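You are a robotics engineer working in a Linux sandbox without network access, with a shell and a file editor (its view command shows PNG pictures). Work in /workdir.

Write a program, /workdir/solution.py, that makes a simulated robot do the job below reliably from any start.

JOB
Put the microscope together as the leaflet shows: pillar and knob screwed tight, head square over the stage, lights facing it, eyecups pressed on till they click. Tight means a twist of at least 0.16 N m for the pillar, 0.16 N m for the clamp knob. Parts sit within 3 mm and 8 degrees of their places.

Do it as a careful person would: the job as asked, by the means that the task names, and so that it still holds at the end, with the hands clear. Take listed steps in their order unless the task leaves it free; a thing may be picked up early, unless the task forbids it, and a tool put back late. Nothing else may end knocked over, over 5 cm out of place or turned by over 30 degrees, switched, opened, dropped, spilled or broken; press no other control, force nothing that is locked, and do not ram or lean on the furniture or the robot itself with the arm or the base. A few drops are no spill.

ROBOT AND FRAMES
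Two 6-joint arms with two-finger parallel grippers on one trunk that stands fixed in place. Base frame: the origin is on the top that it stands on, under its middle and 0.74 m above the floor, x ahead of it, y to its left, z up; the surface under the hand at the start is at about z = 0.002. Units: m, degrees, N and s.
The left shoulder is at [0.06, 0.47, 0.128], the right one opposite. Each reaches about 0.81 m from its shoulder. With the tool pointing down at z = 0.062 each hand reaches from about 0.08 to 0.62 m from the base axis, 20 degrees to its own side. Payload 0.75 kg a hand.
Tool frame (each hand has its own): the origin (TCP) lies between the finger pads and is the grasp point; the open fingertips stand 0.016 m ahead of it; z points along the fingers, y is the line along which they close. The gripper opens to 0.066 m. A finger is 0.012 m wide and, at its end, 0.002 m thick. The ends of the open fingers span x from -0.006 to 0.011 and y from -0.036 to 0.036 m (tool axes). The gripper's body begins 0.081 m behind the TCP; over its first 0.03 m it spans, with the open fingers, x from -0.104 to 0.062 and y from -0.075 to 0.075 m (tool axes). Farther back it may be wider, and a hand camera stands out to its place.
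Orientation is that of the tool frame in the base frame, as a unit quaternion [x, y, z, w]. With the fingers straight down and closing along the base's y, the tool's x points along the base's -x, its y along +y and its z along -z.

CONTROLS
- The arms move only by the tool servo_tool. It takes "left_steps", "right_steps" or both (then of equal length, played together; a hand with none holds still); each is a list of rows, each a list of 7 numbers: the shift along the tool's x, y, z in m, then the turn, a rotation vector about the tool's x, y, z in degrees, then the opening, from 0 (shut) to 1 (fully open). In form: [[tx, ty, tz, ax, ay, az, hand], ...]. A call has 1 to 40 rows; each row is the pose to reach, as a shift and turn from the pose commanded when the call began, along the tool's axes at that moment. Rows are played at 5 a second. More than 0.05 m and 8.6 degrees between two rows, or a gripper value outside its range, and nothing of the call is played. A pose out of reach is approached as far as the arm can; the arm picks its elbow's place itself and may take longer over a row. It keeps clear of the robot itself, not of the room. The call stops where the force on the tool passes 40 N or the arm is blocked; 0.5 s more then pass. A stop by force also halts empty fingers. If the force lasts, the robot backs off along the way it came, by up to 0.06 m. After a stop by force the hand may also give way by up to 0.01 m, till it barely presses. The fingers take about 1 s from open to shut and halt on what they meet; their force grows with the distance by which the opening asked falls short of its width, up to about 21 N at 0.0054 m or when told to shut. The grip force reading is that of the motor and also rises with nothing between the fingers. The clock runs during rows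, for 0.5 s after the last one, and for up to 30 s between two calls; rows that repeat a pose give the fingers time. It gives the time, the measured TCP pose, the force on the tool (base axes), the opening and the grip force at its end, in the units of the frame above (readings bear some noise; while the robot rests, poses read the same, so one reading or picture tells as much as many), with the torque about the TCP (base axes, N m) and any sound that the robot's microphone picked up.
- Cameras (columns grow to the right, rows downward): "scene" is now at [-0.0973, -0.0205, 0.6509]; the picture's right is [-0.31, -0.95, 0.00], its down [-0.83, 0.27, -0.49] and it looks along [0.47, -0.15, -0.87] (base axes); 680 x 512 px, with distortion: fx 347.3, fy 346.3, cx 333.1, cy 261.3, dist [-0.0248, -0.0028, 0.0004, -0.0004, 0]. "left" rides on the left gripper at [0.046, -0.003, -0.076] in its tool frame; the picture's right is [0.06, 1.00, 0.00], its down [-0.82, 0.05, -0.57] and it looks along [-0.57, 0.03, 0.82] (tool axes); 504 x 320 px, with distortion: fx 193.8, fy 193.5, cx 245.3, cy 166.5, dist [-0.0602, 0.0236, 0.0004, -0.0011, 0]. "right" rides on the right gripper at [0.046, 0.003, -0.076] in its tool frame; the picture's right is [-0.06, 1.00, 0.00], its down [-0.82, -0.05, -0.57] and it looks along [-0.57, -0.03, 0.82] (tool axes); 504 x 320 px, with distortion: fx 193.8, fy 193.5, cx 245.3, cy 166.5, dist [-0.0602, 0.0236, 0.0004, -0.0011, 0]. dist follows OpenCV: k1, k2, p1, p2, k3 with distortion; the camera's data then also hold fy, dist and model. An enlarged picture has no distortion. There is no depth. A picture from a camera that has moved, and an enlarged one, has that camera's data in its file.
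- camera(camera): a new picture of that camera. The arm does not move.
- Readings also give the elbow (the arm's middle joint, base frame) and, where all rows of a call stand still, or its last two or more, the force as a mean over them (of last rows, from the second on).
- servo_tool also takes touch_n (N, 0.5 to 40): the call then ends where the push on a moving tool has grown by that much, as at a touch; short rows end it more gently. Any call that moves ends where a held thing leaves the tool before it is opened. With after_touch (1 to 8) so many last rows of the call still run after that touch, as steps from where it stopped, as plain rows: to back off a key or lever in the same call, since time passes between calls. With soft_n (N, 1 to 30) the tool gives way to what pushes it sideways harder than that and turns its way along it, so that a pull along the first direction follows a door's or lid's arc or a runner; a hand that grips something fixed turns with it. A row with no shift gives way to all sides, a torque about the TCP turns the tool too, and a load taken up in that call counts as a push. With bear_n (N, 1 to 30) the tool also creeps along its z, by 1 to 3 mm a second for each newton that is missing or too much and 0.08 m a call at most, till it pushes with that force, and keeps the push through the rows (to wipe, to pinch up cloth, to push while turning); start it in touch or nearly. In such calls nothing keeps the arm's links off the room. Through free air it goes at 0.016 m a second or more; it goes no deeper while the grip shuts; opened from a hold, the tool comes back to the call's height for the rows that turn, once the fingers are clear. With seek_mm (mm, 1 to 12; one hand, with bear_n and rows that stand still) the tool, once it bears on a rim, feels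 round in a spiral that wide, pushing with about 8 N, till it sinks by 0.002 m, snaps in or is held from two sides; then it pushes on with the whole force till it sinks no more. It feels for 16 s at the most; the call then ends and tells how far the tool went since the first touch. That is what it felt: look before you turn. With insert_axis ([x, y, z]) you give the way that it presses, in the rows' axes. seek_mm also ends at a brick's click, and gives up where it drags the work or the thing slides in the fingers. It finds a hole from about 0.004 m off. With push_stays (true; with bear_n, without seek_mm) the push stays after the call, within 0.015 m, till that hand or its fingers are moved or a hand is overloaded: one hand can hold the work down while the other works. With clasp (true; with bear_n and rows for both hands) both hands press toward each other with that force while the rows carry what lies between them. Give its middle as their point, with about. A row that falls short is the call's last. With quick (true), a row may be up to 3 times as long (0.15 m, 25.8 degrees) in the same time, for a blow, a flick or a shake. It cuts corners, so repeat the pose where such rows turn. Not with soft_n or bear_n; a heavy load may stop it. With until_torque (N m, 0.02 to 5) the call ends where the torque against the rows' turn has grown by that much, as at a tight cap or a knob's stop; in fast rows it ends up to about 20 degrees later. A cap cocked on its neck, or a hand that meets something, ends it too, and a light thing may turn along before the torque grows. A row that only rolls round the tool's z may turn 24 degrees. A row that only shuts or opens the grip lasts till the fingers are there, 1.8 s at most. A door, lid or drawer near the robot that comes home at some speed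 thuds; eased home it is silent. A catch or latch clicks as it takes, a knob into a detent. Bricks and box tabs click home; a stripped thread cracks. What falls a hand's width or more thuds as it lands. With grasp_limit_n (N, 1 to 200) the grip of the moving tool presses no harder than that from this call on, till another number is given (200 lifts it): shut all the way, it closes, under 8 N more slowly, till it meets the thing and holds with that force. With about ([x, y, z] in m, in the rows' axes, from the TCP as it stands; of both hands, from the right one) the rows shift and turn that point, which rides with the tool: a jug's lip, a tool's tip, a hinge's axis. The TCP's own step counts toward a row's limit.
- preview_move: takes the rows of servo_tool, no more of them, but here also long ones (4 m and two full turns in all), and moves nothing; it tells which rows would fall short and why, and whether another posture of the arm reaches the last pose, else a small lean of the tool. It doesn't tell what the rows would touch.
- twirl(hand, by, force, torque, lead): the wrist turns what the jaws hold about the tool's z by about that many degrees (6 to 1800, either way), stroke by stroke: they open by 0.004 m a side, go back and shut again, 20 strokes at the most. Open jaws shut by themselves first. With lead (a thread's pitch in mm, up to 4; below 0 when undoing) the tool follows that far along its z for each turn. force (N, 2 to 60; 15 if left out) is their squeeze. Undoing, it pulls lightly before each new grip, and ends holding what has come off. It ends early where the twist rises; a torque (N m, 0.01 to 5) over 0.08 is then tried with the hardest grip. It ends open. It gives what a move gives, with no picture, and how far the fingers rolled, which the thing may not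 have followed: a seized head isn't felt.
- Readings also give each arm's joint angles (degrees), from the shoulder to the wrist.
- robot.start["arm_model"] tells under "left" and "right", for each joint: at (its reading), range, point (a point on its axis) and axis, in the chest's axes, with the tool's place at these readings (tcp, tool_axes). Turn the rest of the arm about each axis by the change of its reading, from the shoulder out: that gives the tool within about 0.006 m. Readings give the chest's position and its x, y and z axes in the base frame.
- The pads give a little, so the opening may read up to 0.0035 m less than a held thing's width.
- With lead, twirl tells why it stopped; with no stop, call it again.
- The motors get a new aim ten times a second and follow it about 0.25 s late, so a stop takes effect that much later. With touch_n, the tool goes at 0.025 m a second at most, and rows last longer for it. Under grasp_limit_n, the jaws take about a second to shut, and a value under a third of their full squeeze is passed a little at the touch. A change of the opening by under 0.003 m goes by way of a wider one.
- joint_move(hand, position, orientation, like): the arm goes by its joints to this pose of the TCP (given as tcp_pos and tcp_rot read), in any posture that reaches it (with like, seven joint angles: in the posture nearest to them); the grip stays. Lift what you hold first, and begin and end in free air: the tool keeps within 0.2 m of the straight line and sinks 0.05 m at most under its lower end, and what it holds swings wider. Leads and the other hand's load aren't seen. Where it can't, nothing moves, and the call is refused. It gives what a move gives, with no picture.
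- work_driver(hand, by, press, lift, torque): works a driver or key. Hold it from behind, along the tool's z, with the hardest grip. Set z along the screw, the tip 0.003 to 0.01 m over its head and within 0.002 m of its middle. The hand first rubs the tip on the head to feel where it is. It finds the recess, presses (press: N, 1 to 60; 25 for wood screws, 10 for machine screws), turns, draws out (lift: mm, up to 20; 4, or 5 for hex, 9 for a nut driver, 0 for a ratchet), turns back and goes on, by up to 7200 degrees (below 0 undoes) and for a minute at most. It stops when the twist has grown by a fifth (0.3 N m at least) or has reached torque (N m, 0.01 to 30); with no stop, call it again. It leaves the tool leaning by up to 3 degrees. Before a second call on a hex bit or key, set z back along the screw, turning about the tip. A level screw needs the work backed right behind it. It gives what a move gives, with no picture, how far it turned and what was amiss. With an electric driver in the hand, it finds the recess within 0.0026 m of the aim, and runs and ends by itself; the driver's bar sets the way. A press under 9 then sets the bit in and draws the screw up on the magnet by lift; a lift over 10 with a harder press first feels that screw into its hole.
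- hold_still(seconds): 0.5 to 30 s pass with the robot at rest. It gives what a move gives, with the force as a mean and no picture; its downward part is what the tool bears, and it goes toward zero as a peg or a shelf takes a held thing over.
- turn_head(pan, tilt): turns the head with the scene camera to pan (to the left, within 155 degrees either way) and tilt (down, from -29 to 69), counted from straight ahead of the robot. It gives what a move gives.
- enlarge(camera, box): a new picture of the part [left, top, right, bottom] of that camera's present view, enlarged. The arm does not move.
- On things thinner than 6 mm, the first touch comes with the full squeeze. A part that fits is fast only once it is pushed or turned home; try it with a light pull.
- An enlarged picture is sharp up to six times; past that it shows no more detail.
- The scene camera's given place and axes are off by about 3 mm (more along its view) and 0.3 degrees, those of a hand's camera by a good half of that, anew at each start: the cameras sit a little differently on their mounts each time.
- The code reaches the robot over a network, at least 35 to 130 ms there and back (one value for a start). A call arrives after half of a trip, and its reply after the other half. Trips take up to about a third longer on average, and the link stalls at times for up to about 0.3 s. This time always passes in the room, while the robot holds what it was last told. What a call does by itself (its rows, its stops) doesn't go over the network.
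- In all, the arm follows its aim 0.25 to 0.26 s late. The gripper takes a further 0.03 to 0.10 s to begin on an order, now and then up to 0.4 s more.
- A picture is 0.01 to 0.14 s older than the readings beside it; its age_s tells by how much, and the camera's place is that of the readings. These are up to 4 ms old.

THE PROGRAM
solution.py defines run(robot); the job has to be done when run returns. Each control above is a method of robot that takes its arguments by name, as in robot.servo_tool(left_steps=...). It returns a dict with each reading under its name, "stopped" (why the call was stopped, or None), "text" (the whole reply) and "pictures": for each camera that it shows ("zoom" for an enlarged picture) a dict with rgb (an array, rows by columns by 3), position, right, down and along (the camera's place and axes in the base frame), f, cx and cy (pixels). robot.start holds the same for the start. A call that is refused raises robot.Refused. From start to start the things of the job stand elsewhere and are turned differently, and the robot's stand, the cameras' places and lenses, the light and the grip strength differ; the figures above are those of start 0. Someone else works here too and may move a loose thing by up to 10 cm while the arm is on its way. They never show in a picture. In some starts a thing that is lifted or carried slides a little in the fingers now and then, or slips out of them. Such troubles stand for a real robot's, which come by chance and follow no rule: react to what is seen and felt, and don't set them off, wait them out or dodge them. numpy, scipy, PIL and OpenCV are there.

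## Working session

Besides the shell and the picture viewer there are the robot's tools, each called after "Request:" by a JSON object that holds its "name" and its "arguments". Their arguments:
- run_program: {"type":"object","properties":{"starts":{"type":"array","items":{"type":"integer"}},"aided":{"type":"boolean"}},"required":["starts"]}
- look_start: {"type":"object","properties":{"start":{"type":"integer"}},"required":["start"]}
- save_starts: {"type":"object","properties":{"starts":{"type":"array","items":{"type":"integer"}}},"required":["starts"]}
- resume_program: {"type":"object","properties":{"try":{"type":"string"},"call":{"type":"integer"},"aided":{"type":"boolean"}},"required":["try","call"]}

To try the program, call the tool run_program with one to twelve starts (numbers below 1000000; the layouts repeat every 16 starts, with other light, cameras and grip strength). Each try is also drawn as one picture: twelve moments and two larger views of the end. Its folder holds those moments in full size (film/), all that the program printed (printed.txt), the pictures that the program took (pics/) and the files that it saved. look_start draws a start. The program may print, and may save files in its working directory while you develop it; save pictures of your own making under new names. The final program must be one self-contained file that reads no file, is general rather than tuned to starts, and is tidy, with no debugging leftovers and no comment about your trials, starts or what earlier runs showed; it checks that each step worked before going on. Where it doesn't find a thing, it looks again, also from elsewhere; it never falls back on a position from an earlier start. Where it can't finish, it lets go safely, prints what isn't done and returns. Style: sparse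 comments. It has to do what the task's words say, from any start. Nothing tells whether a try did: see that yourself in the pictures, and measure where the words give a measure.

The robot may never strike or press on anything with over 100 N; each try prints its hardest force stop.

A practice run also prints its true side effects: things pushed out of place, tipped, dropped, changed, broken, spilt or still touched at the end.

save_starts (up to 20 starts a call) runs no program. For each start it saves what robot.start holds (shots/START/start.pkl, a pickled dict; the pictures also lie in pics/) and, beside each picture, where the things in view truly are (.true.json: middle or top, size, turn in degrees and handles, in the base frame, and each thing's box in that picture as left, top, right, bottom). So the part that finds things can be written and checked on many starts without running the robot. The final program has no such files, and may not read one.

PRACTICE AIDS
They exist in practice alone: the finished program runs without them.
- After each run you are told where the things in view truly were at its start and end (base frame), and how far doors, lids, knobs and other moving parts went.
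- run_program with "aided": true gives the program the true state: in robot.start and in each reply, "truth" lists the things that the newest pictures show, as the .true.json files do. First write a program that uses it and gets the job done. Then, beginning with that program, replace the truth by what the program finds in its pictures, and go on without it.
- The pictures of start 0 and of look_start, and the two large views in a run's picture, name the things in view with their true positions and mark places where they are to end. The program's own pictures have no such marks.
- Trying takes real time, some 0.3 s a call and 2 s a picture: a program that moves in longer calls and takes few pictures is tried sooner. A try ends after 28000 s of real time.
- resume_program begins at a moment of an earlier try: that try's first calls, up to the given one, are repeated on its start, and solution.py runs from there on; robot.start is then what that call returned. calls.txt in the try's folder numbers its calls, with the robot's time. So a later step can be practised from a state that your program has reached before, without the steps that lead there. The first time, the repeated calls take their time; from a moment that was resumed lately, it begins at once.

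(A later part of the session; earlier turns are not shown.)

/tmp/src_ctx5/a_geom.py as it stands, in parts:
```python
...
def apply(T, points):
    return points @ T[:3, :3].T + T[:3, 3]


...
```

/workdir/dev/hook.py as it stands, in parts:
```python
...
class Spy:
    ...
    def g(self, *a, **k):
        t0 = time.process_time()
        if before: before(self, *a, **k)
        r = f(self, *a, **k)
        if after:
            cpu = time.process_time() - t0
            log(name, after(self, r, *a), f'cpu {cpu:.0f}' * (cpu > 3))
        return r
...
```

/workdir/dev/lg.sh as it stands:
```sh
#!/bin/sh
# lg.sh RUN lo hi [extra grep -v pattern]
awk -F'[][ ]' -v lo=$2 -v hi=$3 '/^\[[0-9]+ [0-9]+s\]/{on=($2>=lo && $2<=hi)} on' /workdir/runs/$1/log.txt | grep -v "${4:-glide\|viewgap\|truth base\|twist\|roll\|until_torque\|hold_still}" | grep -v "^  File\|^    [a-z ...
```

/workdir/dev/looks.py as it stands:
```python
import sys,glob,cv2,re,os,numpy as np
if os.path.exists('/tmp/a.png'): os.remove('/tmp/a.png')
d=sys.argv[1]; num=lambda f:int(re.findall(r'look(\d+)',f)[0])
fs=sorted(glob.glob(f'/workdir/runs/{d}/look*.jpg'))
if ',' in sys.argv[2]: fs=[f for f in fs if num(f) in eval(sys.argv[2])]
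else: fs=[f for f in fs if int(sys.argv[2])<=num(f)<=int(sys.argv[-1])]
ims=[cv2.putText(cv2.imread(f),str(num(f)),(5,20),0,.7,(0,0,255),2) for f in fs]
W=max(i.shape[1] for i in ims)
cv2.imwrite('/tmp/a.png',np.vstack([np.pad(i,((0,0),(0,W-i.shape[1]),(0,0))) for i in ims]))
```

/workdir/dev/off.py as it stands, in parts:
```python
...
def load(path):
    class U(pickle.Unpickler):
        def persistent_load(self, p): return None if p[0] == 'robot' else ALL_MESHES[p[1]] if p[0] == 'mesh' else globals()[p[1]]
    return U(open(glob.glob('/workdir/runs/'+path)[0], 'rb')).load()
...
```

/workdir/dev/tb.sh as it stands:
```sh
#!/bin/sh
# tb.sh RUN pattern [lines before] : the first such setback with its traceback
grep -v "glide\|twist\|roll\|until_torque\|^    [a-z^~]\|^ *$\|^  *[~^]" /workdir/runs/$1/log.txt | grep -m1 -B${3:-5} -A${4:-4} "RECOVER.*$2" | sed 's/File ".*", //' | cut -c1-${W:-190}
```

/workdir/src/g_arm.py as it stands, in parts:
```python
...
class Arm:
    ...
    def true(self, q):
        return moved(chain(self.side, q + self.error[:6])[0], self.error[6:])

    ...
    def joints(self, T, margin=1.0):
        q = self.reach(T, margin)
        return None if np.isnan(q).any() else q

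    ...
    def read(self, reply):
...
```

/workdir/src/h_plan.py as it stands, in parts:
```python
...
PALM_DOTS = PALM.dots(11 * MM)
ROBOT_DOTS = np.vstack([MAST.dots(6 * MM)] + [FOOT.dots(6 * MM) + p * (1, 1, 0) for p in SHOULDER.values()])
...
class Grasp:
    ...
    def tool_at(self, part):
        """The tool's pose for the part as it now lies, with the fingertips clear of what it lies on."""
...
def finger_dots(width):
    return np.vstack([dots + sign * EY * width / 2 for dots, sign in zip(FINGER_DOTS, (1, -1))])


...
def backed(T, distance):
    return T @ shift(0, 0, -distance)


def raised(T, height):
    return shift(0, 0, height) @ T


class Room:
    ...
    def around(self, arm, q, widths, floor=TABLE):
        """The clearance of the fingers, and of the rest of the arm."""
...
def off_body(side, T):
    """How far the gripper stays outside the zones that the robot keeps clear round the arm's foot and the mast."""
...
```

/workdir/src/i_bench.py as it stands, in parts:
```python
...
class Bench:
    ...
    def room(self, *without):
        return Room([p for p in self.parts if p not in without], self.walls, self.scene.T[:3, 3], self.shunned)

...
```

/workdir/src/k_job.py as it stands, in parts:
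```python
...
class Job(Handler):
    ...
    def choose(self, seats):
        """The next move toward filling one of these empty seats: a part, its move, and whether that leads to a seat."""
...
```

```bash
cd /workdir
cat > /tmp/t6.py <<'E'
exec(open('/workdir/dev/off.py').read())
np.set_printoptions(precision=1)
def who(b,arm,q):
    T=arm.true(q); pts=np.vstack([apply(T,finger_dots(arm.opening)),apply(T,PALM_DOTS)]); t=cKDTree(pts)
    d={p.kind:t.query(apply(p.T,p.mesh.skin))[0].min() for p in b.parts}; d['walls']=t.query(b.walls)[0].min(); d['robot']=t.query(ROBOT_DOTS)[0].min()
    k=min(d,key=d.get); return k,round(d[k]*1000,1),'around',np.array(b.room().around(arm,q,(arm.opening,)))*1000,'off',round(off_body(arm.side,T)*1000,1)
b=load('033_start70/step_pillar_298*'); arm=b.arms['left']
print(arm.q,arm.T[:3,3]*1000,arm.T[:3,2])
for h in (0,.02,.04,.06,.1,.15):
    q=arm.joints(raised(arm.T,h)); print(h,q,q is not None and who(b,arm,q))
b=load('033_start66/step_bracket_402*')
part,move,direct=b.choose(b.steps[3]); arm=move.arm; g=move.grasp; print(part.kind,part.middle,part.T[2,:3],direct,g.lean,g.point,move.cost,move.end[:3,3])
part.T=move.start; arm.opening=g.opening; T=backed(g.tool_at(part),g.standoff); print(T[:3,2],arm.q)
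for h in (0,.02,.04,.06,.1,.15):
    q=arm.joints(raised(T,h)); print(h,q,q is not None and who(b,arm,q))
E
python /tmp/t6.py
```

```text
[-64.8  55.   37.2 -25.2 125.3 -38. ] [197.   26.7 100.6] [-0.6  0.4 -0.7]
0 None False
0.02 None False
0.04 None False
0.06 None False
0.1 None False
0.15 None FalseTraceback (most recent call last):
  File "/tmp/t6.py", line 12, in <module>
    part,move,direct=b.choose(b.steps[3]); arm=move.arm; g=move.grasp; print(part.kind,part.middle,part.T[2,:3],direct,g.lean,g.point,move.cost,move.end[:3,3])
                     ~~~~~~~~^^^^^^^^^^^^
  File "/workdir/src/k_job.py", line 243, in choose
    self.size_up(part)
    ~~~~~~~~~~~~^^^^^^
  File "/workdir/src/k_job.py", line 217, in size_up
    self.inspect(part)
    ~~~~~~~~~~~~^^^^^^
  File "/workdir/src/i_bench.py", line 302, in inspect
    earlier = self.portrait(part)
  File "/workdir/src/i_bench.py", line 290, in portrait
    views = self.scene.zoom(corners(part), 14)
  File "/workdir/src/g_arm.py", line 43, in zoom
    return [view_of(self.robot.enlarge(camera=self.name, box=box)['pictures']['zoom'], self, self.white)] if box else []
                    ^^^^^^^^^^^^^^^^^^
AttributeError: 'NoneType' object has no attribute 'enlarge'
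```

```bash
cd /workdir; W=200 dev/lg.sh 033_start70 198 298 "glide\|hold_still\|STEP" | cut -c1-170; rm -f /tmp/a.png; python dev/looks.py 033_start70 198,207,228,229,230,231,232,233,234,235,236
```

```text
[198 343s]   look l hand [-0.5 -0.2  0.3] [ 0.1 -0.  -0.1] | pillar q=0.96 [ 0.6  0.  -0.6] [0.3 0.2 0.3]
[207 354s]     > servo_tool {} F [-3.85, 6.42, 38.56] Tq [-0.06, -0.01, 0.0] w 0.0333 | stops so far: 1, the hardest at 42 N / stopped in row 1 (left hand): the force on 
[207 354s] RECOVER Lost('the pillar was missed') 
[210 357s]     > servo_tool {} F [0.3, 0.4, -3.1] Tq [-0.06, 0.09, -0.01] w 0.0288 | stops so far: 1, the hardest at 42 N
[211 358s]     > servo_tool {} F [0.66, -0.19, -2.8] Tq [-0.03, 0.05, 0.02] w 0.0461 | stops so far: 1, the hardest at 42 N
[212 360s]     > servo_tool {} F [5.1, -2.0, -1.1] Tq [0.0, -0.03, 0.0] w 0.0461 | stops so far: 1, the hardest at 42 N
[213 364s]     > servo_tool {} F [0.3, -0.3, -3.0] Tq [-0.03, -0.01, 0.04] w 0.0461 | stops so far: 1, the hardest at 42 N
[223 364s] review missing [] cpu 6
[225 374s]     > servo_tool {} F [-5.5, 4.1, -2.1] Tq [0.02, 0.02, -0.04] w 0.0461 | stops so far: 1, the hardest at 42 N
[227 374s]   look l hand [-0.1 -0.2  0.5] [-0.5  0.2 -0.1] | pillar q=0.93 [ 0.   0.3 -0.1] [ -0.3 -12.4  -0.9]
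[227 374s] inspect None 
[227 374s] plan pillar at [463.7 192.2  15.5] cost 5.35 direct False left lean 45.0 depth 10.0 open 46 q [-21.2  30.4 101.6 -60.5  47.8 113.6] -> [-61.8  45.1  63.1 -30.1
[229 380s]     > servo_tool {} F [1.3, 0.0, 2.1] Tq [0.05, 0.09, -0.01] w 0.0461 | stops so far: 1, the hardest at 42 N
[232 380s]   look l hand [-0.2  4.2 -3.2] [-0.2 -0.2 -0.1] | pillar q=0.93 [-0.1 -0.4  0.3] [  0.5 -11.9   0.1]
[233 384s]     > servo_tool {} F [-3.2, 1.6, 2.0] Tq [0.02, 0.06, -0.05] w 0.0461 | stops so far: 1, the hardest at 42 N
[235 384s]   look l hand [-0.1 -0.1 -0.3] [-0.  -0.  -0.1] | pillar q=0.96 [ 0.4 -0.1 -0.2] [-0.1  2.3 -0.1]
[236 387s]     > servo_tool {} F [-4.0, 2.6, 2.0] Tq [0.03, 0.07, 0.0] w 0.0461 | stops so far: 1, the hardest at 42 N
[237 388s]     > servo_tool {} F [0.8, -0.1, 1.6] Tq [0.02, 0.08, -0.03] w 0.0461 | stops so far: 1, the hardest at 42 N
[238 389s]     > servo_tool {} F [1.4, -1.9, 0.9] Tq [0.04, -0.06, 0.0] w 0.0458 | stops so far: 1, the hardest at 42 N
[239 390s]     > servo_tool {} F [-4.2, 2.2, 0.5] Tq [0.0, 0.01, -0.08] w 0.0458 | stops so far: 1, the hardest at 42 N
[240 391s]     > servo_tool {} F [-5.2, 3.8, 4.9] Tq [0.04, 0.22, -0.07] w 0.046 | stops so far: 1, the hardest at 42 N
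[241 392s]     > servo_tool {} F [-5.35, 3.25, 3.38] Tq [-0.02, 0.15, -0.08] w 0.0287 | stops so far: 1, the hardest at 42 N
[241 392s] pick pillar width 28.7 of 30.0 cpu 4
[242 394s]     > servo_tool {} F [0.0, 0.3, -5.5] Tq [-0.03, -0.07, 0.06] w 0.0287 | stops so far: 1, the hardest at 42 N
[243 397s]     > servo_tool {} F [-6.1, 4.3, -2.4] Tq [-0.1, -0.02, -0.02] w 0.0287 | stops so far: 1, the hardest at 42 N
[243 397s] INJECT drop pillar [360.9 102.4 103.3] lowest 65
[244 398s]     > servo_tool {} F [-3.26, 2.64, -1.05] Tq [-0.03, 0.03, -0.06] w 0.0659 | heard: thud / stops so far: 1, the hardest at 42 N
[245 400s]     > servo_tool {} F [-2.48, 1.98, 0.06] Tq [-0.04, -0.01, -0.03] w 0.0 | stops so far: 1, the hardest at 42 N
[245 400s] RECOVER Trouble('injected drop') 
[248 403s]     > servo_tool {} F [0.4, -0.3, -0.8] Tq [-0.03, 0.0, -0.06] w 0.0 | stops so far: 1, the hardest at 42 N
[249 405s]     > servo_tool {} F [0.37, -0.14, -0.99] Tq [-0.09, 0.05, -0.08] w 0.0456 | stops so far: 1, the hardest at 42 N
[250 407s]     > servo_tool {} F [-0.7, 0.7, -2.1] Tq [-0.07, -0.02, -0.01] w 0.0456 | stops so far: 1, the hardest at 42 N
[251 410s]     > servo_tool {} F [2.6, -0.9, 2.0] Tq [-0.04, -0.07, -0.05] w 0.0456 | stops so far: 1, the hardest at 42 N
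[261 410s] review missing [] cpu 5
[263 418s]     > servo_tool {} F [-3.4, 4.9, -1.7] Tq [0.05, 0.03, 0.06] w 0.0456 | stops so far: 1, the hardest at 42 N
[265 418s]   look l hand [-1.3 -3.3  3.1] [-0.1 -0.3  0.3] | pillar q=0.89 [-0.5 -0.1  0.2] [ -1.7 -16.1   0.4]
[265 418s] inspect None 
[265 418s] plan pillar at [329.4 134.3  16.4] cost 5.26 direct False left lean 45.0 depth 13.0 open 46 q [-34.3  19.8 121.  -69.7  41.6 122.4] -> [-61.8  43.8  61.7 -30.7
[267 424s]     > servo_tool {} F [1.2, -0.8, 3.3] Tq [0.0, 0.07, -0.02] w 0.0456 | stops so far: 1, the hardest at 42 N
[270 424s]   look l hand [ 1.4  2.2 -0.9] [-0.1 -0.1 -0.2] | pillar q=0.93 [-0.  -0.1  0.2] [ 2.  16.7  0.1]
[271 428s]     > servo_tool {} F [-2.2, 1.5, 2.1] Tq [0.02, 0.07, 0.0] w 0.0456 | stops so far: 1, the hardest at 42 N
[273 428s]   look l hand [-0.3  0.1 -0.1] [0.  0.1 0.1] | pillar q=0.91 [0.1 0.  0.1] [ 0.1  0.7 -0. ]
[274 431s]     > servo_tool {} F [-3.0, 2.7, 1.1] Tq [0.02, 0.01, -0.08] w 0.0456 | stops so far: 1, the hardest at 42 N
[275 432s]     > servo_tool {} F [-4.4, 6.2, 6.9] Tq [0.12, 0.17, -0.1] w 0.0459 | stops so far: 1, the hardest at 42 N
[276 433s]     > servo_tool {} F [-4.64, 5.77, 5.78] Tq [0.0, 0.07, 0.01] w 0.0289 | stops so far: 1, the hardest at 42 N
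[276 433s] pick pillar width 28.9 of 30.0 cpu 4
[277 435s]     > servo_tool {} F [-0.2, 0.4, -6.0] Tq [-0.05, -0.07, 0.01] w 0.0289 | stops so far: 1, the hardest at 42 N
[278 440s]     > servo_tool {} F [-5.2, 8.7, -2.5] Tq [-0.15, -0.05, -0.02] w 0.0289 | stops so far: 1, the hardest at 42 N
[279 441s]     > servo_tool {} F [-5.5, 10.8, -3.3] Tq [-0.14, 0.03, -0.01] w 0.0289 | stops so far: 1, the hardest at 42 N
[283 441s]   look l hand [ 4.7 -4.1 -2. ] [0.4 0.4 0.2] | pillar q=0.89 [-1.3  0.2  0.8] [ 0.  -0.1  0. ]
[284 444s]     > servo_tool {} F [5.5, -11.0, -2.5] Tq [0.07, 0.03, 0.04] w 0.0289 | stops so far: 1, the hardest at 42 N
[285 445s]     > servo_tool {} F [4.9, -10.7, -3.1] Tq [0.09, 0.06, 0.02] w 0.0289 | stops so far: 1, the hardest at 42 N
[288 445s]   look l hand [ 0.4  0.2 -0.8] [0. 0. 0.] | pillar q=0.88 [-0.  -0.1 -0.2] [ 0.  -0.1  0. ]
[288 445s]   before lower: in hand [-57.    0.1  65.4] [44.9  0.1]
[289 448s]     > servo_tool {} F [-3.3, 7.3, -2.4] Tq [-0.01, 0.0, 0.05] w 0.0289 | stops so far: 1, the hardest at 42 N
[290 449s]     > servo_tool {} F [1.0, -2.6, -0.8] Tq [0.07, 0.05, 0.07] w 0.0289 | stops so far: 1, the hardest at 42 N
[291 450s]     > servo_tool {} F [0.8, -1.5, 0.4] Tq [0.07, 0.07, 0.01] w 0.0289 | stops so far: 1, the hardest at 42 N
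[292 452s]     > servo_tool {'bear_n': 2} F [0.5, -1.83, -0.32] Tq [0.04, 0.04, 0.04] w 0.0289 | stops so far: 1, the hardest at 42 N
[292 452s] lower -7.2 
[293 453s]     > servo_tool {} F [-0.2, 0.4, -2.0] Tq [0.05, 0.03, -0.03] w 0.0289 | stops so far: 1, the hardest at 42 N
[294 454s]     > servo_tool {} F [1.66, -3.45, -0.39] Tq [0.1, -0.01, -0.03] w 0.0459 | stops so far: 1, the hardest at 42 N
[295 455s]     > servo_tool {} F [-5.2, 10.1, -1.0] Tq [-0.06, -0.08, -0.06] w 0.0459 | stops so far: 1, the hardest at 42 N
[298 455s]   look l hand [-1.4 -0.4  2.1] [-0.1 -0.2 -0. ] | pillar q=0.92 [-1.8 -0.9 -0.2] [ 0.1  0.6 -0. ]
[298 455s] set_down None cpu 5
[298 455s] plan pillar at [179.4  38.4  68.5] cost 0.40 direct True right lean 0.0 depth 13.0 open 46 q [78.  37.5 62.6 -3.9 79.9 13.9] -> [ 54.4   1.  112.2  -4.6  66.8 
[298 455s] RECOVER Trouble('the left arm has no clear way') 
                         ~~~~~^^^^^^^^^^^^^^^^^^^^^^^^^^^^^^^^^^^
```

View /tmp/a.png

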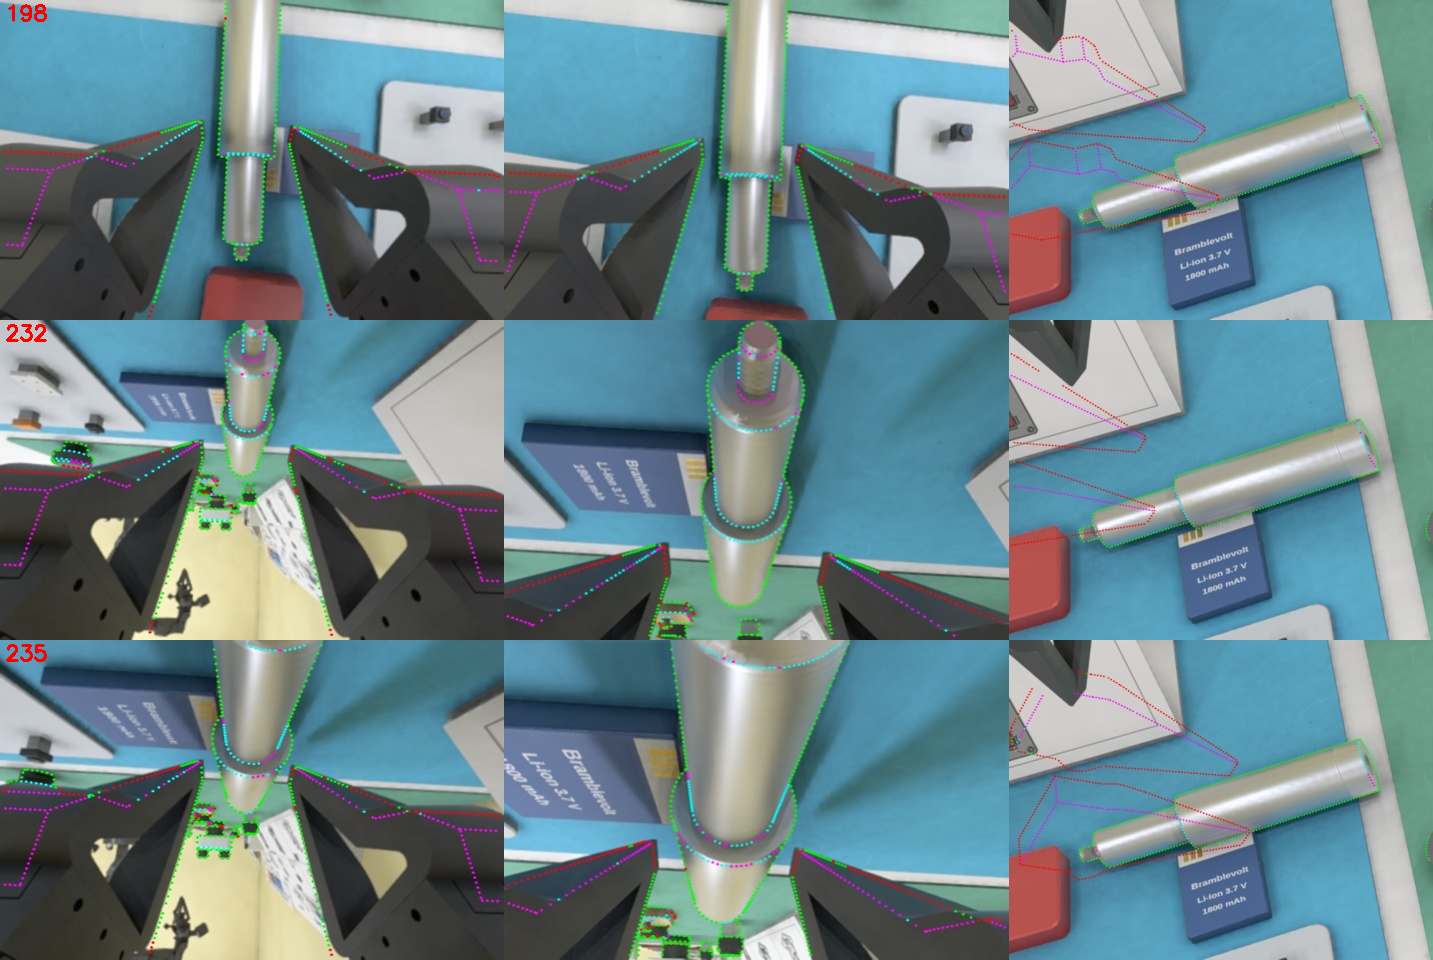

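```bash
cd /workdir; wc -l src/*.py dev/*.py; cat src/h_plan.py
```

```text
    98 src/a_geom.py
    40 src/b_kin.py
   162 src/c_mesh.py
    74 src/d_parts.py
   224 src/e_view.py
   189 src/f_scan.py
   230 src/g_arm.py
   295 src/h_plan.py
   333 src/i_bench.py
   221 src/j_hands.py
   380 src/k_job.py
    65 dev/ba.py
    53 dev/ba_init.py
    16 dev/ba_show.py
    68 dev/collect1.py
    55 dev/collect2.py
    29 dev/exp1.py
   141 dev/hook.py
    37 dev/inject.py
    28 dev/lib.py
     9 dev/looks.py
    23 dev/mk_layouts.py
    45 dev/models.py
    32 dev/off.py
     7 dev/respot.py
    11 dev/sheet.py
     8 dev/sub.py
    19 dev/t_plan.py
    18 dev/t_scan.py
    31 dev/x.py
  2941 total


# ---------------------------------------------------------------- planning

TABLE, TIP, STEEPEST = 0.002, 16.0, 62
FINGER_DOTS = [np.vstack([p[p[:, 2] > -0.02], q[q[:, 2] <= -0.02]]) for p, q in ((m.skin, m.dots(6 * MM)) for m in FINGERS)]
PALM_DOTS = PALM.dots(11 * MM)
ROBOT_DOTS = np.vstack([MAST.dots(6 * MM)] + [FOOT.dots(6 * MM) + p * (1, 1, 0) for p in SHOULDER.values()])
KEPT_CLEAR = np.array([(2, s * 34, -11, 108) for s in (1, -1)] + [(-3, s * 32, -80, 136) for s in (1, -1)] + [(-96, 0, -105, 108)]) * MM
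MAST_ZONES = [(vec(0.004, 0, 0), EZ, 0.042, 0.0415), (vec(0.004, 0, 0.1), unit(vec(-0.37, 0, 1)), 0.5, 0.072)]

# Where each part may be pinched: the point (mm), the width there, the way across, how far the tips may pass the point, and a cost.
PINCHES = {
    'plate': [((0, 0, 6), 59.6, EY, (3.0,), 0)],
    'light': [((0, 0, z), 15.6, EX, (7.0, 4.5, 2.5), cost) for z, cost in ((23, 0), (27, 0.15), (19, 0.3))]
    + [((0, 0, 45), 5.6, EX, (4.5, 2.5), 3), ((0, 0, 4), 9.5, EX, (4.5, 2.5), 3.5)],
    'pillar': [((0, 0, 83), 30, EY, (13.0,), 0), ((0, 0, 62), 30, EY, (10.0, 7.0), 0.15)],
    'bracket': [((0, 74, 30), 31.6, EX, (10.0,), 0), ((0, 60, 22), 42.4, EZ, (10.0,), 3)],
    'knob': [((0, 0, 17.5), 33.2, EY, (10.0,), 0)],
    'head': [((0, 0, 66), 55, EY, (6.5,), 0), ((0, 0, 30), 48.6, EX, (8.0,), 3)],
    'eyepiece': [((0, 0, 27), 29.4, EY, (6.0,), 0)],
    'eyecup': [((0, 0, 14), 38, EY, (8.0,), 0)],
}
SCREWED = ('pillar', 'knob')
MAKESHIFT = 3


class Grasp:
    def __init__(self, mesh, point, width, closing, lean, depth, cost, play):
        self.point, self.closing, self.lean, self.depth, self.cost = vec(*point), closing, lean, depth, cost
        self.width, self.opening = width * MM, min(width * MM + play, WIDEST)
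        self.tool = self.frame(closing)
        x, _, z = apply(inv(self.tool), mesh.points).T
        self.standoff = max(0.04, 0.03 - z[np.abs(x) < 0.022].min(initial=0))

    def frame(self, closing):
        R = tool_axes(rot(closing, self.lean) @ (EX if abs(closing[2]) == 1 else -EZ), closing)
        return pose(R, (self.point - R @ (0.3, 0, TIP - self.depth)) * MM)

    def tool_at(self, part):
        """The tool's pose for the part as it now lies, with the fingertips clear of what it lies on."""
        closing = self.closing
        if part.kind in ROUND + ('light',) and abs(part.T[2, 2]) < 0.9:
            across = unit(np.cross(part.T[2, :3], EZ))
            closing = across * np.sign(across @ closing)
        T = part.T @ self.frame(closing)
        short = max(lowest(part), 0) + 1.5 * MM - apply(T, finger_dots(self.opening))[:, 2].min()
        return backed(T, max(short, 0) / -T[2, 2])


def grasps(part, cramped=False):
    """The ways to hold a part as it lies; the cramped ones open less and take it anywhere."""
    def closings(way):
        if part.kind == 'light':
            across = unit(np.cross(part.T[2, :3], EZ))
            return [across, -across] if part.T[2, 2] < 0.9 else [level(a) for a in range(0, 360, 45)]
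        return [way] if part.kind in ROUND else [way, -way]

    options = [Grasp(part.mesh, point, width, closing, lean, depth, cost + 0.25 * k + 0.6 * (play < 0.016), play)
               for point, width, way, depths, cost in PINCHES[part.kind] if cramped or cost < MAKESHIFT
               for k, depth in enumerate(depths) for closing in closings(way) for play in (0.016, 0.009)[:1 + cramped]
               for lean in np.arange(-180, 180, 15 if cramped else 7.5)]
    tree = cKDTree(part.mesh.skin)

    def fits(grasp):
        hand = np.vstack([finger_dots(grasp.width + extra) for extra in (0.005, 0.016)] + [PALM_DOTS])
        hand = np.vstack([apply(backed(grasp.tool, d), hand) for d in (0, 0.012, 0.024)])
        hand = hand[np.all((hand > tree.mins - 2 * MM) & (hand < tree.maxes + 2 * MM), 1)]
        return tree.query(hand, distance_upper_bound=2 * MM)[0].min(initial=1) > 1.6 * MM

    downs = [-T[2, :3] for T in twins(part.kind, part.T)[:2]]
    return [g for g in options if min(abs(g.lean) - 30, *(angle(g.tool[:3, 2], down) for down in downs)) < STEEPEST and fits(g)]


def finger_dots(width):
    return np.vstack([dots + sign * EY * width / 2 for dots, sign in zip(FINGER_DOTS, (1, -1))])


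def twins(kind, T):
    """The poses in which a part looks just the same."""
    if kind not in ROUND:
        return [T, T @ pose(rot(EZ, 180))] if kind == 'head' else [T]
    if abs(T[2, 2]) > 0.9:
        return [T @ pose(rot(EZ, a)) for a in range(0, 360, 15)]
    return [T @ pose(rot(EZ, heading(T[2, :3]) + a)) for a in (0, 180)]


def backed(T, distance):
    return T @ shift(0, 0, -distance)


def raised(T, height):
    return shift(0, 0, height) @ T


class Room:
    """Tells how far a hand and its load stay from everything else."""

    def __init__(self, bodies, walls, watcher, shunned=()):
        self.watcher, self.shunned = watcher, shunned
        dots = np.vstack([walls, ROBOT_DOTS] + [apply(b.T, b.mesh.skin) for b in bodies])
        self.tree, roof = cKDTree(dots, 32, balanced_tree=False), np.full((256, 256), -1.0)
        np.maximum.at(roof, self.cells(dots), dots[:, 2])
        self.roofs = {k: cv2.dilate(roof, np.ones((2 * k + 1,) * 2)) for k in (2, 3, 9, 16)}

    @staticmethod
    def cells(points):
        return tuple((points[:, :2].T * 100 + 128).astype(int))

    def free(self, points, cm=3):
        """The least distance from the points to anything, up to so many cm."""
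        most = cm / 100
        points = points[points[:, 2] < self.roofs[cm][self.cells(points)] + most]
        for some in points[::12], points:
            most = self.tree.query(some, distance_upper_bound=most)[0].min(initial=most)
        return most

    def around(self, arm, q, widths, floor=TABLE):
        """The clearance of the fingers, and of the rest of the arm."""
        T, places, _ = chain(arm.side, q + arm.error[:6])
        T = moved(T, arm.error[6:])
        fingers, palm = apply(T, np.vstack([finger_dots(w) for w in widths])), apply(T, PALM_DOTS)
        forearm = self.free(np.linspace(places[2], places[3], 10), 9) - 0.05
        return (self.free(fingers, 2) if fingers[:, 2].min() > floor + 1.4 * MM else 0.0,
                min(self.free(palm, 3) - 0.004, palm[:, 2].min() - TABLE, forearm))


def off_body(side, T):
    """How far the gripper stays outside the zones that the robot keeps clear round the arm's foot and the mast."""
    p = KEPT_CLEAR[:, :3] @ np.swapaxes(T[..., :3, :3], -1, -2) + T[..., None, :3, 3]
    gaps = [np.linalg.norm(np.maximum(np.abs(p - SHOULDER[side] * (1, 1, 0)) - (0.024, 0.022, 0.036), 0), axis=-1)]
    for foot, way, length, slack in MAST_ZONES:
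        along = np.clip((p - foot) @ way, 0, length)
        gaps.append(np.linalg.norm(p - foot - along[..., None] * way, axis=-1) + slack)
    return np.min(np.min(gaps, 0) - KEPT_CLEAR[:, 3], -1)


def posture_costs(arm, grasp, poses):
    """How awkward it is for the arm to hold a part in these poses."""
    T = poses @ grasp.tool
    tilt = np.degrees(np.arccos(np.clip(-T[..., 2, 2], -1, 1)))
    if tilt.min() > STEEPEST:
        return tilt + np.inf
    stances = np.array([T, backed(T, grasp.standoff), raised(T, 0.045)])
    q, clear = arm.reach(stances, 6), off_body(arm.side, stances).min(0)
    cost = (tilt / 40) ** 2 + 0.3 * (q[0, ..., 3] / 90) ** 2 + 0.3 * (q[0, ..., 5] / 150) ** 4
    cost += 3 * ramp(q[..., 4].min(0), 35, 10) + 3 * ramp(q[..., 2].min(0), 40, 15) + 6 * ramp(clear, 0.025, -0.005) ** 2
    return np.where((tilt < STEEPEST) & (clear > -0.005) & (np.ptp(q, axis=0).max(-1) < 45), cost, np.inf)


class Site:
    """The poses that a part may have at one end of a move, and what it costs an arm to hold it there."""

    def __init__(self, room, part, poses):
        self.room, self.poses = room, np.array(poses)
        self.floor, self.bounds, self.costs = max(lowest(Body(part.mesh, poses[0])), 0), {}, {}

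    def postures(self, arm, grasp):
        if (arm, grasp) not in self.bounds:
            self.bounds[arm, grasp] = posture_costs(arm, grasp, self.poses)
        return self.bounds[arm, grasp]

    def crowding(self, arm, grasp, T):
        stances = [(T, (grasp.opening, (grasp.opening + grasp.width) / 2, grasp.width))]
        stances += [(way(T, d), (grasp.opening,)) for way, far in ((backed, grasp.standoff), (raised, 0.035)) for d in (0.015, far)]
        fingers = rest = np.inf
        for P, widths in stances:
            q = arm.joints(P)
            fingers, rest = np.minimum((fingers, rest), (0, 0) if q is None else self.room.around(arm, q, widths, self.floor))
            if fingers < 1.8 * MM or rest < 6 * MM:
                return np.inf
        sights = apply(T, np.array([[x, y, 0.012] for x in (-0.012, 0.012) for y in (-0.012, 0.012)]))
        hidden = np.mean(cast([Body(PALM, T)], self.room.watcher, unit(sights - self.room.watcher))[3] >= 0)
        failed = sum(norm(d[:3]) < 0.02 and norm(d[3:]) < 0.5 for d in (gap(T, P) for P in self.room.shunned))
        return 3 * ramp(fingers, 8 * MM, 1 * MM) ** 2 + 3 * ramp(rest, 22 * MM, 5 * MM) ** 2 + 0.8 * hidden + 2.5 * failed

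    def best(self, arm, grasp):
        """The least cost, and the part's pose for it."""
        if (arm, grasp) not in self.costs:
            bounds, best = self.postures(arm, grasp), (np.inf, None)
            for k in np.argsort(bounds):
                if bounds[k] >= best[0] - 0.1:
                    break
                best = min(best, (bounds[k] + self.crowding(arm, grasp, self.poses[k] @ grasp.tool), self.poses[k]), key=lambda b: b[0])
            self.costs[arm, grasp] = best
        return self.costs[arm, grasp]


class Anywhere:
    """The site of a part that is in the hand already, or that has no further goal."""

    def postures(self, arm, grasp):
        return np.zeros(1)

    def best(self, arm, grasp):
        return 0.0, None


class Move:
    def __init__(self, cost=np.inf, arm=None, grasp=None, start=None, end=None):
        self.cost, self.arm, self.grasp, self.start, self.end = cost, arm, grasp, start, end


def best_move(start, end, holds, limit=np.inf):
    """The cheapest of the holds (an arm and a grasp each) for taking a part from one site to the other."""
    best = Move(limit)
    holds = [hold for hold in holds if start.postures(*hold).min() < limit]
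    bounds = [hold[1].cost + start.postures(*hold).min() + end.postures(*hold).min() for hold in holds]
    for k in np.argsort(bounds):
        if bounds[k] >= best.cost - 0.1:
            break
        arm, grasp = holds[k]
        first, A = start.best(arm, grasp)
        if grasp.cost + first + end.postures(arm, grasp).min() < best.cost:
            second, B = end.best(arm, grasp)
            best = min(best, Move(grasp.cost + first + second, arm, grasp, A, B), key=lambda m: m.cost)
    return best if best.arm else Move()


def best_detour(room, part, start, end, stops, holds_in, holds_out, limit=30):
    """The cost of the cheapest way by one of the stops (a cost and its poses each), and the move to that stop."""
    if not stops:
        return np.inf, Move()
    poses = np.array([T for _, twin in stops for T in twin])
    firsts = np.cumsum([0] + [len(twin) for _, twin in stops[:-1]])
    bounds, usable = np.array([cost for cost, _ in stops]), []
    for site, holds in (start, holds_in), (end, holds_out):
        bound = np.full(len(stops), np.inf)
        usable.append([])
        for arm, grasp in sorted(holds, key=lambda hold: hold[1].cost + site.postures(*hold).min()):
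            if site.postures(arm, grasp).min() < limit:
                here = grasp.cost + np.minimum.reduceat(posture_costs(arm, grasp, poses), firsts)
                if np.any(here + site.postures(arm, grasp).min() < np.minimum(bound + 1, limit)) and site.best(arm, grasp)[0] < limit:
                    bound = np.minimum(bound, here + site.best(arm, grasp)[0])
                    usable[-1].append((arm, grasp))
        bounds = bounds + bound
    best = (limit, Move())
    for k in np.argsort(bounds)[:60]:
        if bounds[k] >= best[0] - 0.5:
            break
        stop, left = Site(room, part, stops[k][1]), best[0] - stops[k][0]
        onward = best_move(stop, end, usable[1], left).cost
        first = best_move(start, stop, usable[0], left - onward)
        if first.arm:
            best = (stops[k][0] + first.cost + onward, first)
    return best if best[1].arm else (np.inf, Move())


def lying_up(part):
    """What will point up when the part is put on its side, much as it lies."""
    up = part.T[2, :3] * (1, 1, 0) if part.kind == 'light' else EX
    ups = [unit(up + 1e-9) * np.cos(a) + EZ * np.sin(a) for a in np.radians(np.arange(-25, 26))]
    return min(ups, key=lambda u: part.mesh.middle * EZ @ u - (part.mesh.points @ u).min())


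def route(room, arm, T, load):
    """Joint stations from where the arm is to a pose, lifted as far as it takes to pass everything."""
    end, best = arm.joints(T), (0.0, None)
    if end is None:
        raise Trouble(f'the {arm.side} arm does not reach')

    def above(P, height, drawn):
        Q = raised(P, max(height - P[2, 3], 0))
        inward = unit((SHOULDER[arm.side] - P[:3, 3]) * (1, 1, 0))
        for pull in np.arange(drawn, 0.2, 0.02):
            q = arm.joints(shift(inward * pull) @ Q)
            if q is not None and q[2] > 22 or pull == 0 and height <= P[2, 3]:
                return q
        return None

    def clearance(q):
        clear = min(room.around(arm, q, (max(arm.opening, arm.width),)))
        P = arm.true(q)
        points = apply(P, np.vstack([load, [0, arm.width / 2, TIP * MM]]))
        return min(clear, room.free(points), points[:, 2].min() - TABLE, off_body(arm.side, P) + 0.006)

    ends = [(arm.T, clearance(arm.q)), (T, clearance(end))]
    heights = np.r_[0, np.arange(min(arm.T[2, 3], T[2, 3]) + 0.03, 0.45, 0.035)]
    for (first, last), height in itertools.product(((0, 0), (0.05, 0), (0, 0.05), (-0.04, -0.04)), heights):
        stations = [arm.q, above(arm.T, height, first), above(T, height, last), end]
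        if any(q is None for q in stations) or max(np.abs(stations[k] - stations[k + 1]).max() for k in (0, 2)) > 100:
            continue
        share = 1.0
        for q in arm.paced(stations, 0.02):
            place = arm.true(q)[:3, 3]
            need = min([0.018] + [0.7 * clear + 0.2 * norm(place - P[:3, 3]) for P, clear in ends])
            share = min(share, clearance(q) / max(need, 1e-4))
            if share < best[0]:
                break
        if share >= 1:
            return stations
        best = max(best, (share, stations), key=lambda b: b[0])
    if best[0] < 0.4:
        raise Trouble(f'the {arm.side} arm has no clear way')
    return best[1]
```

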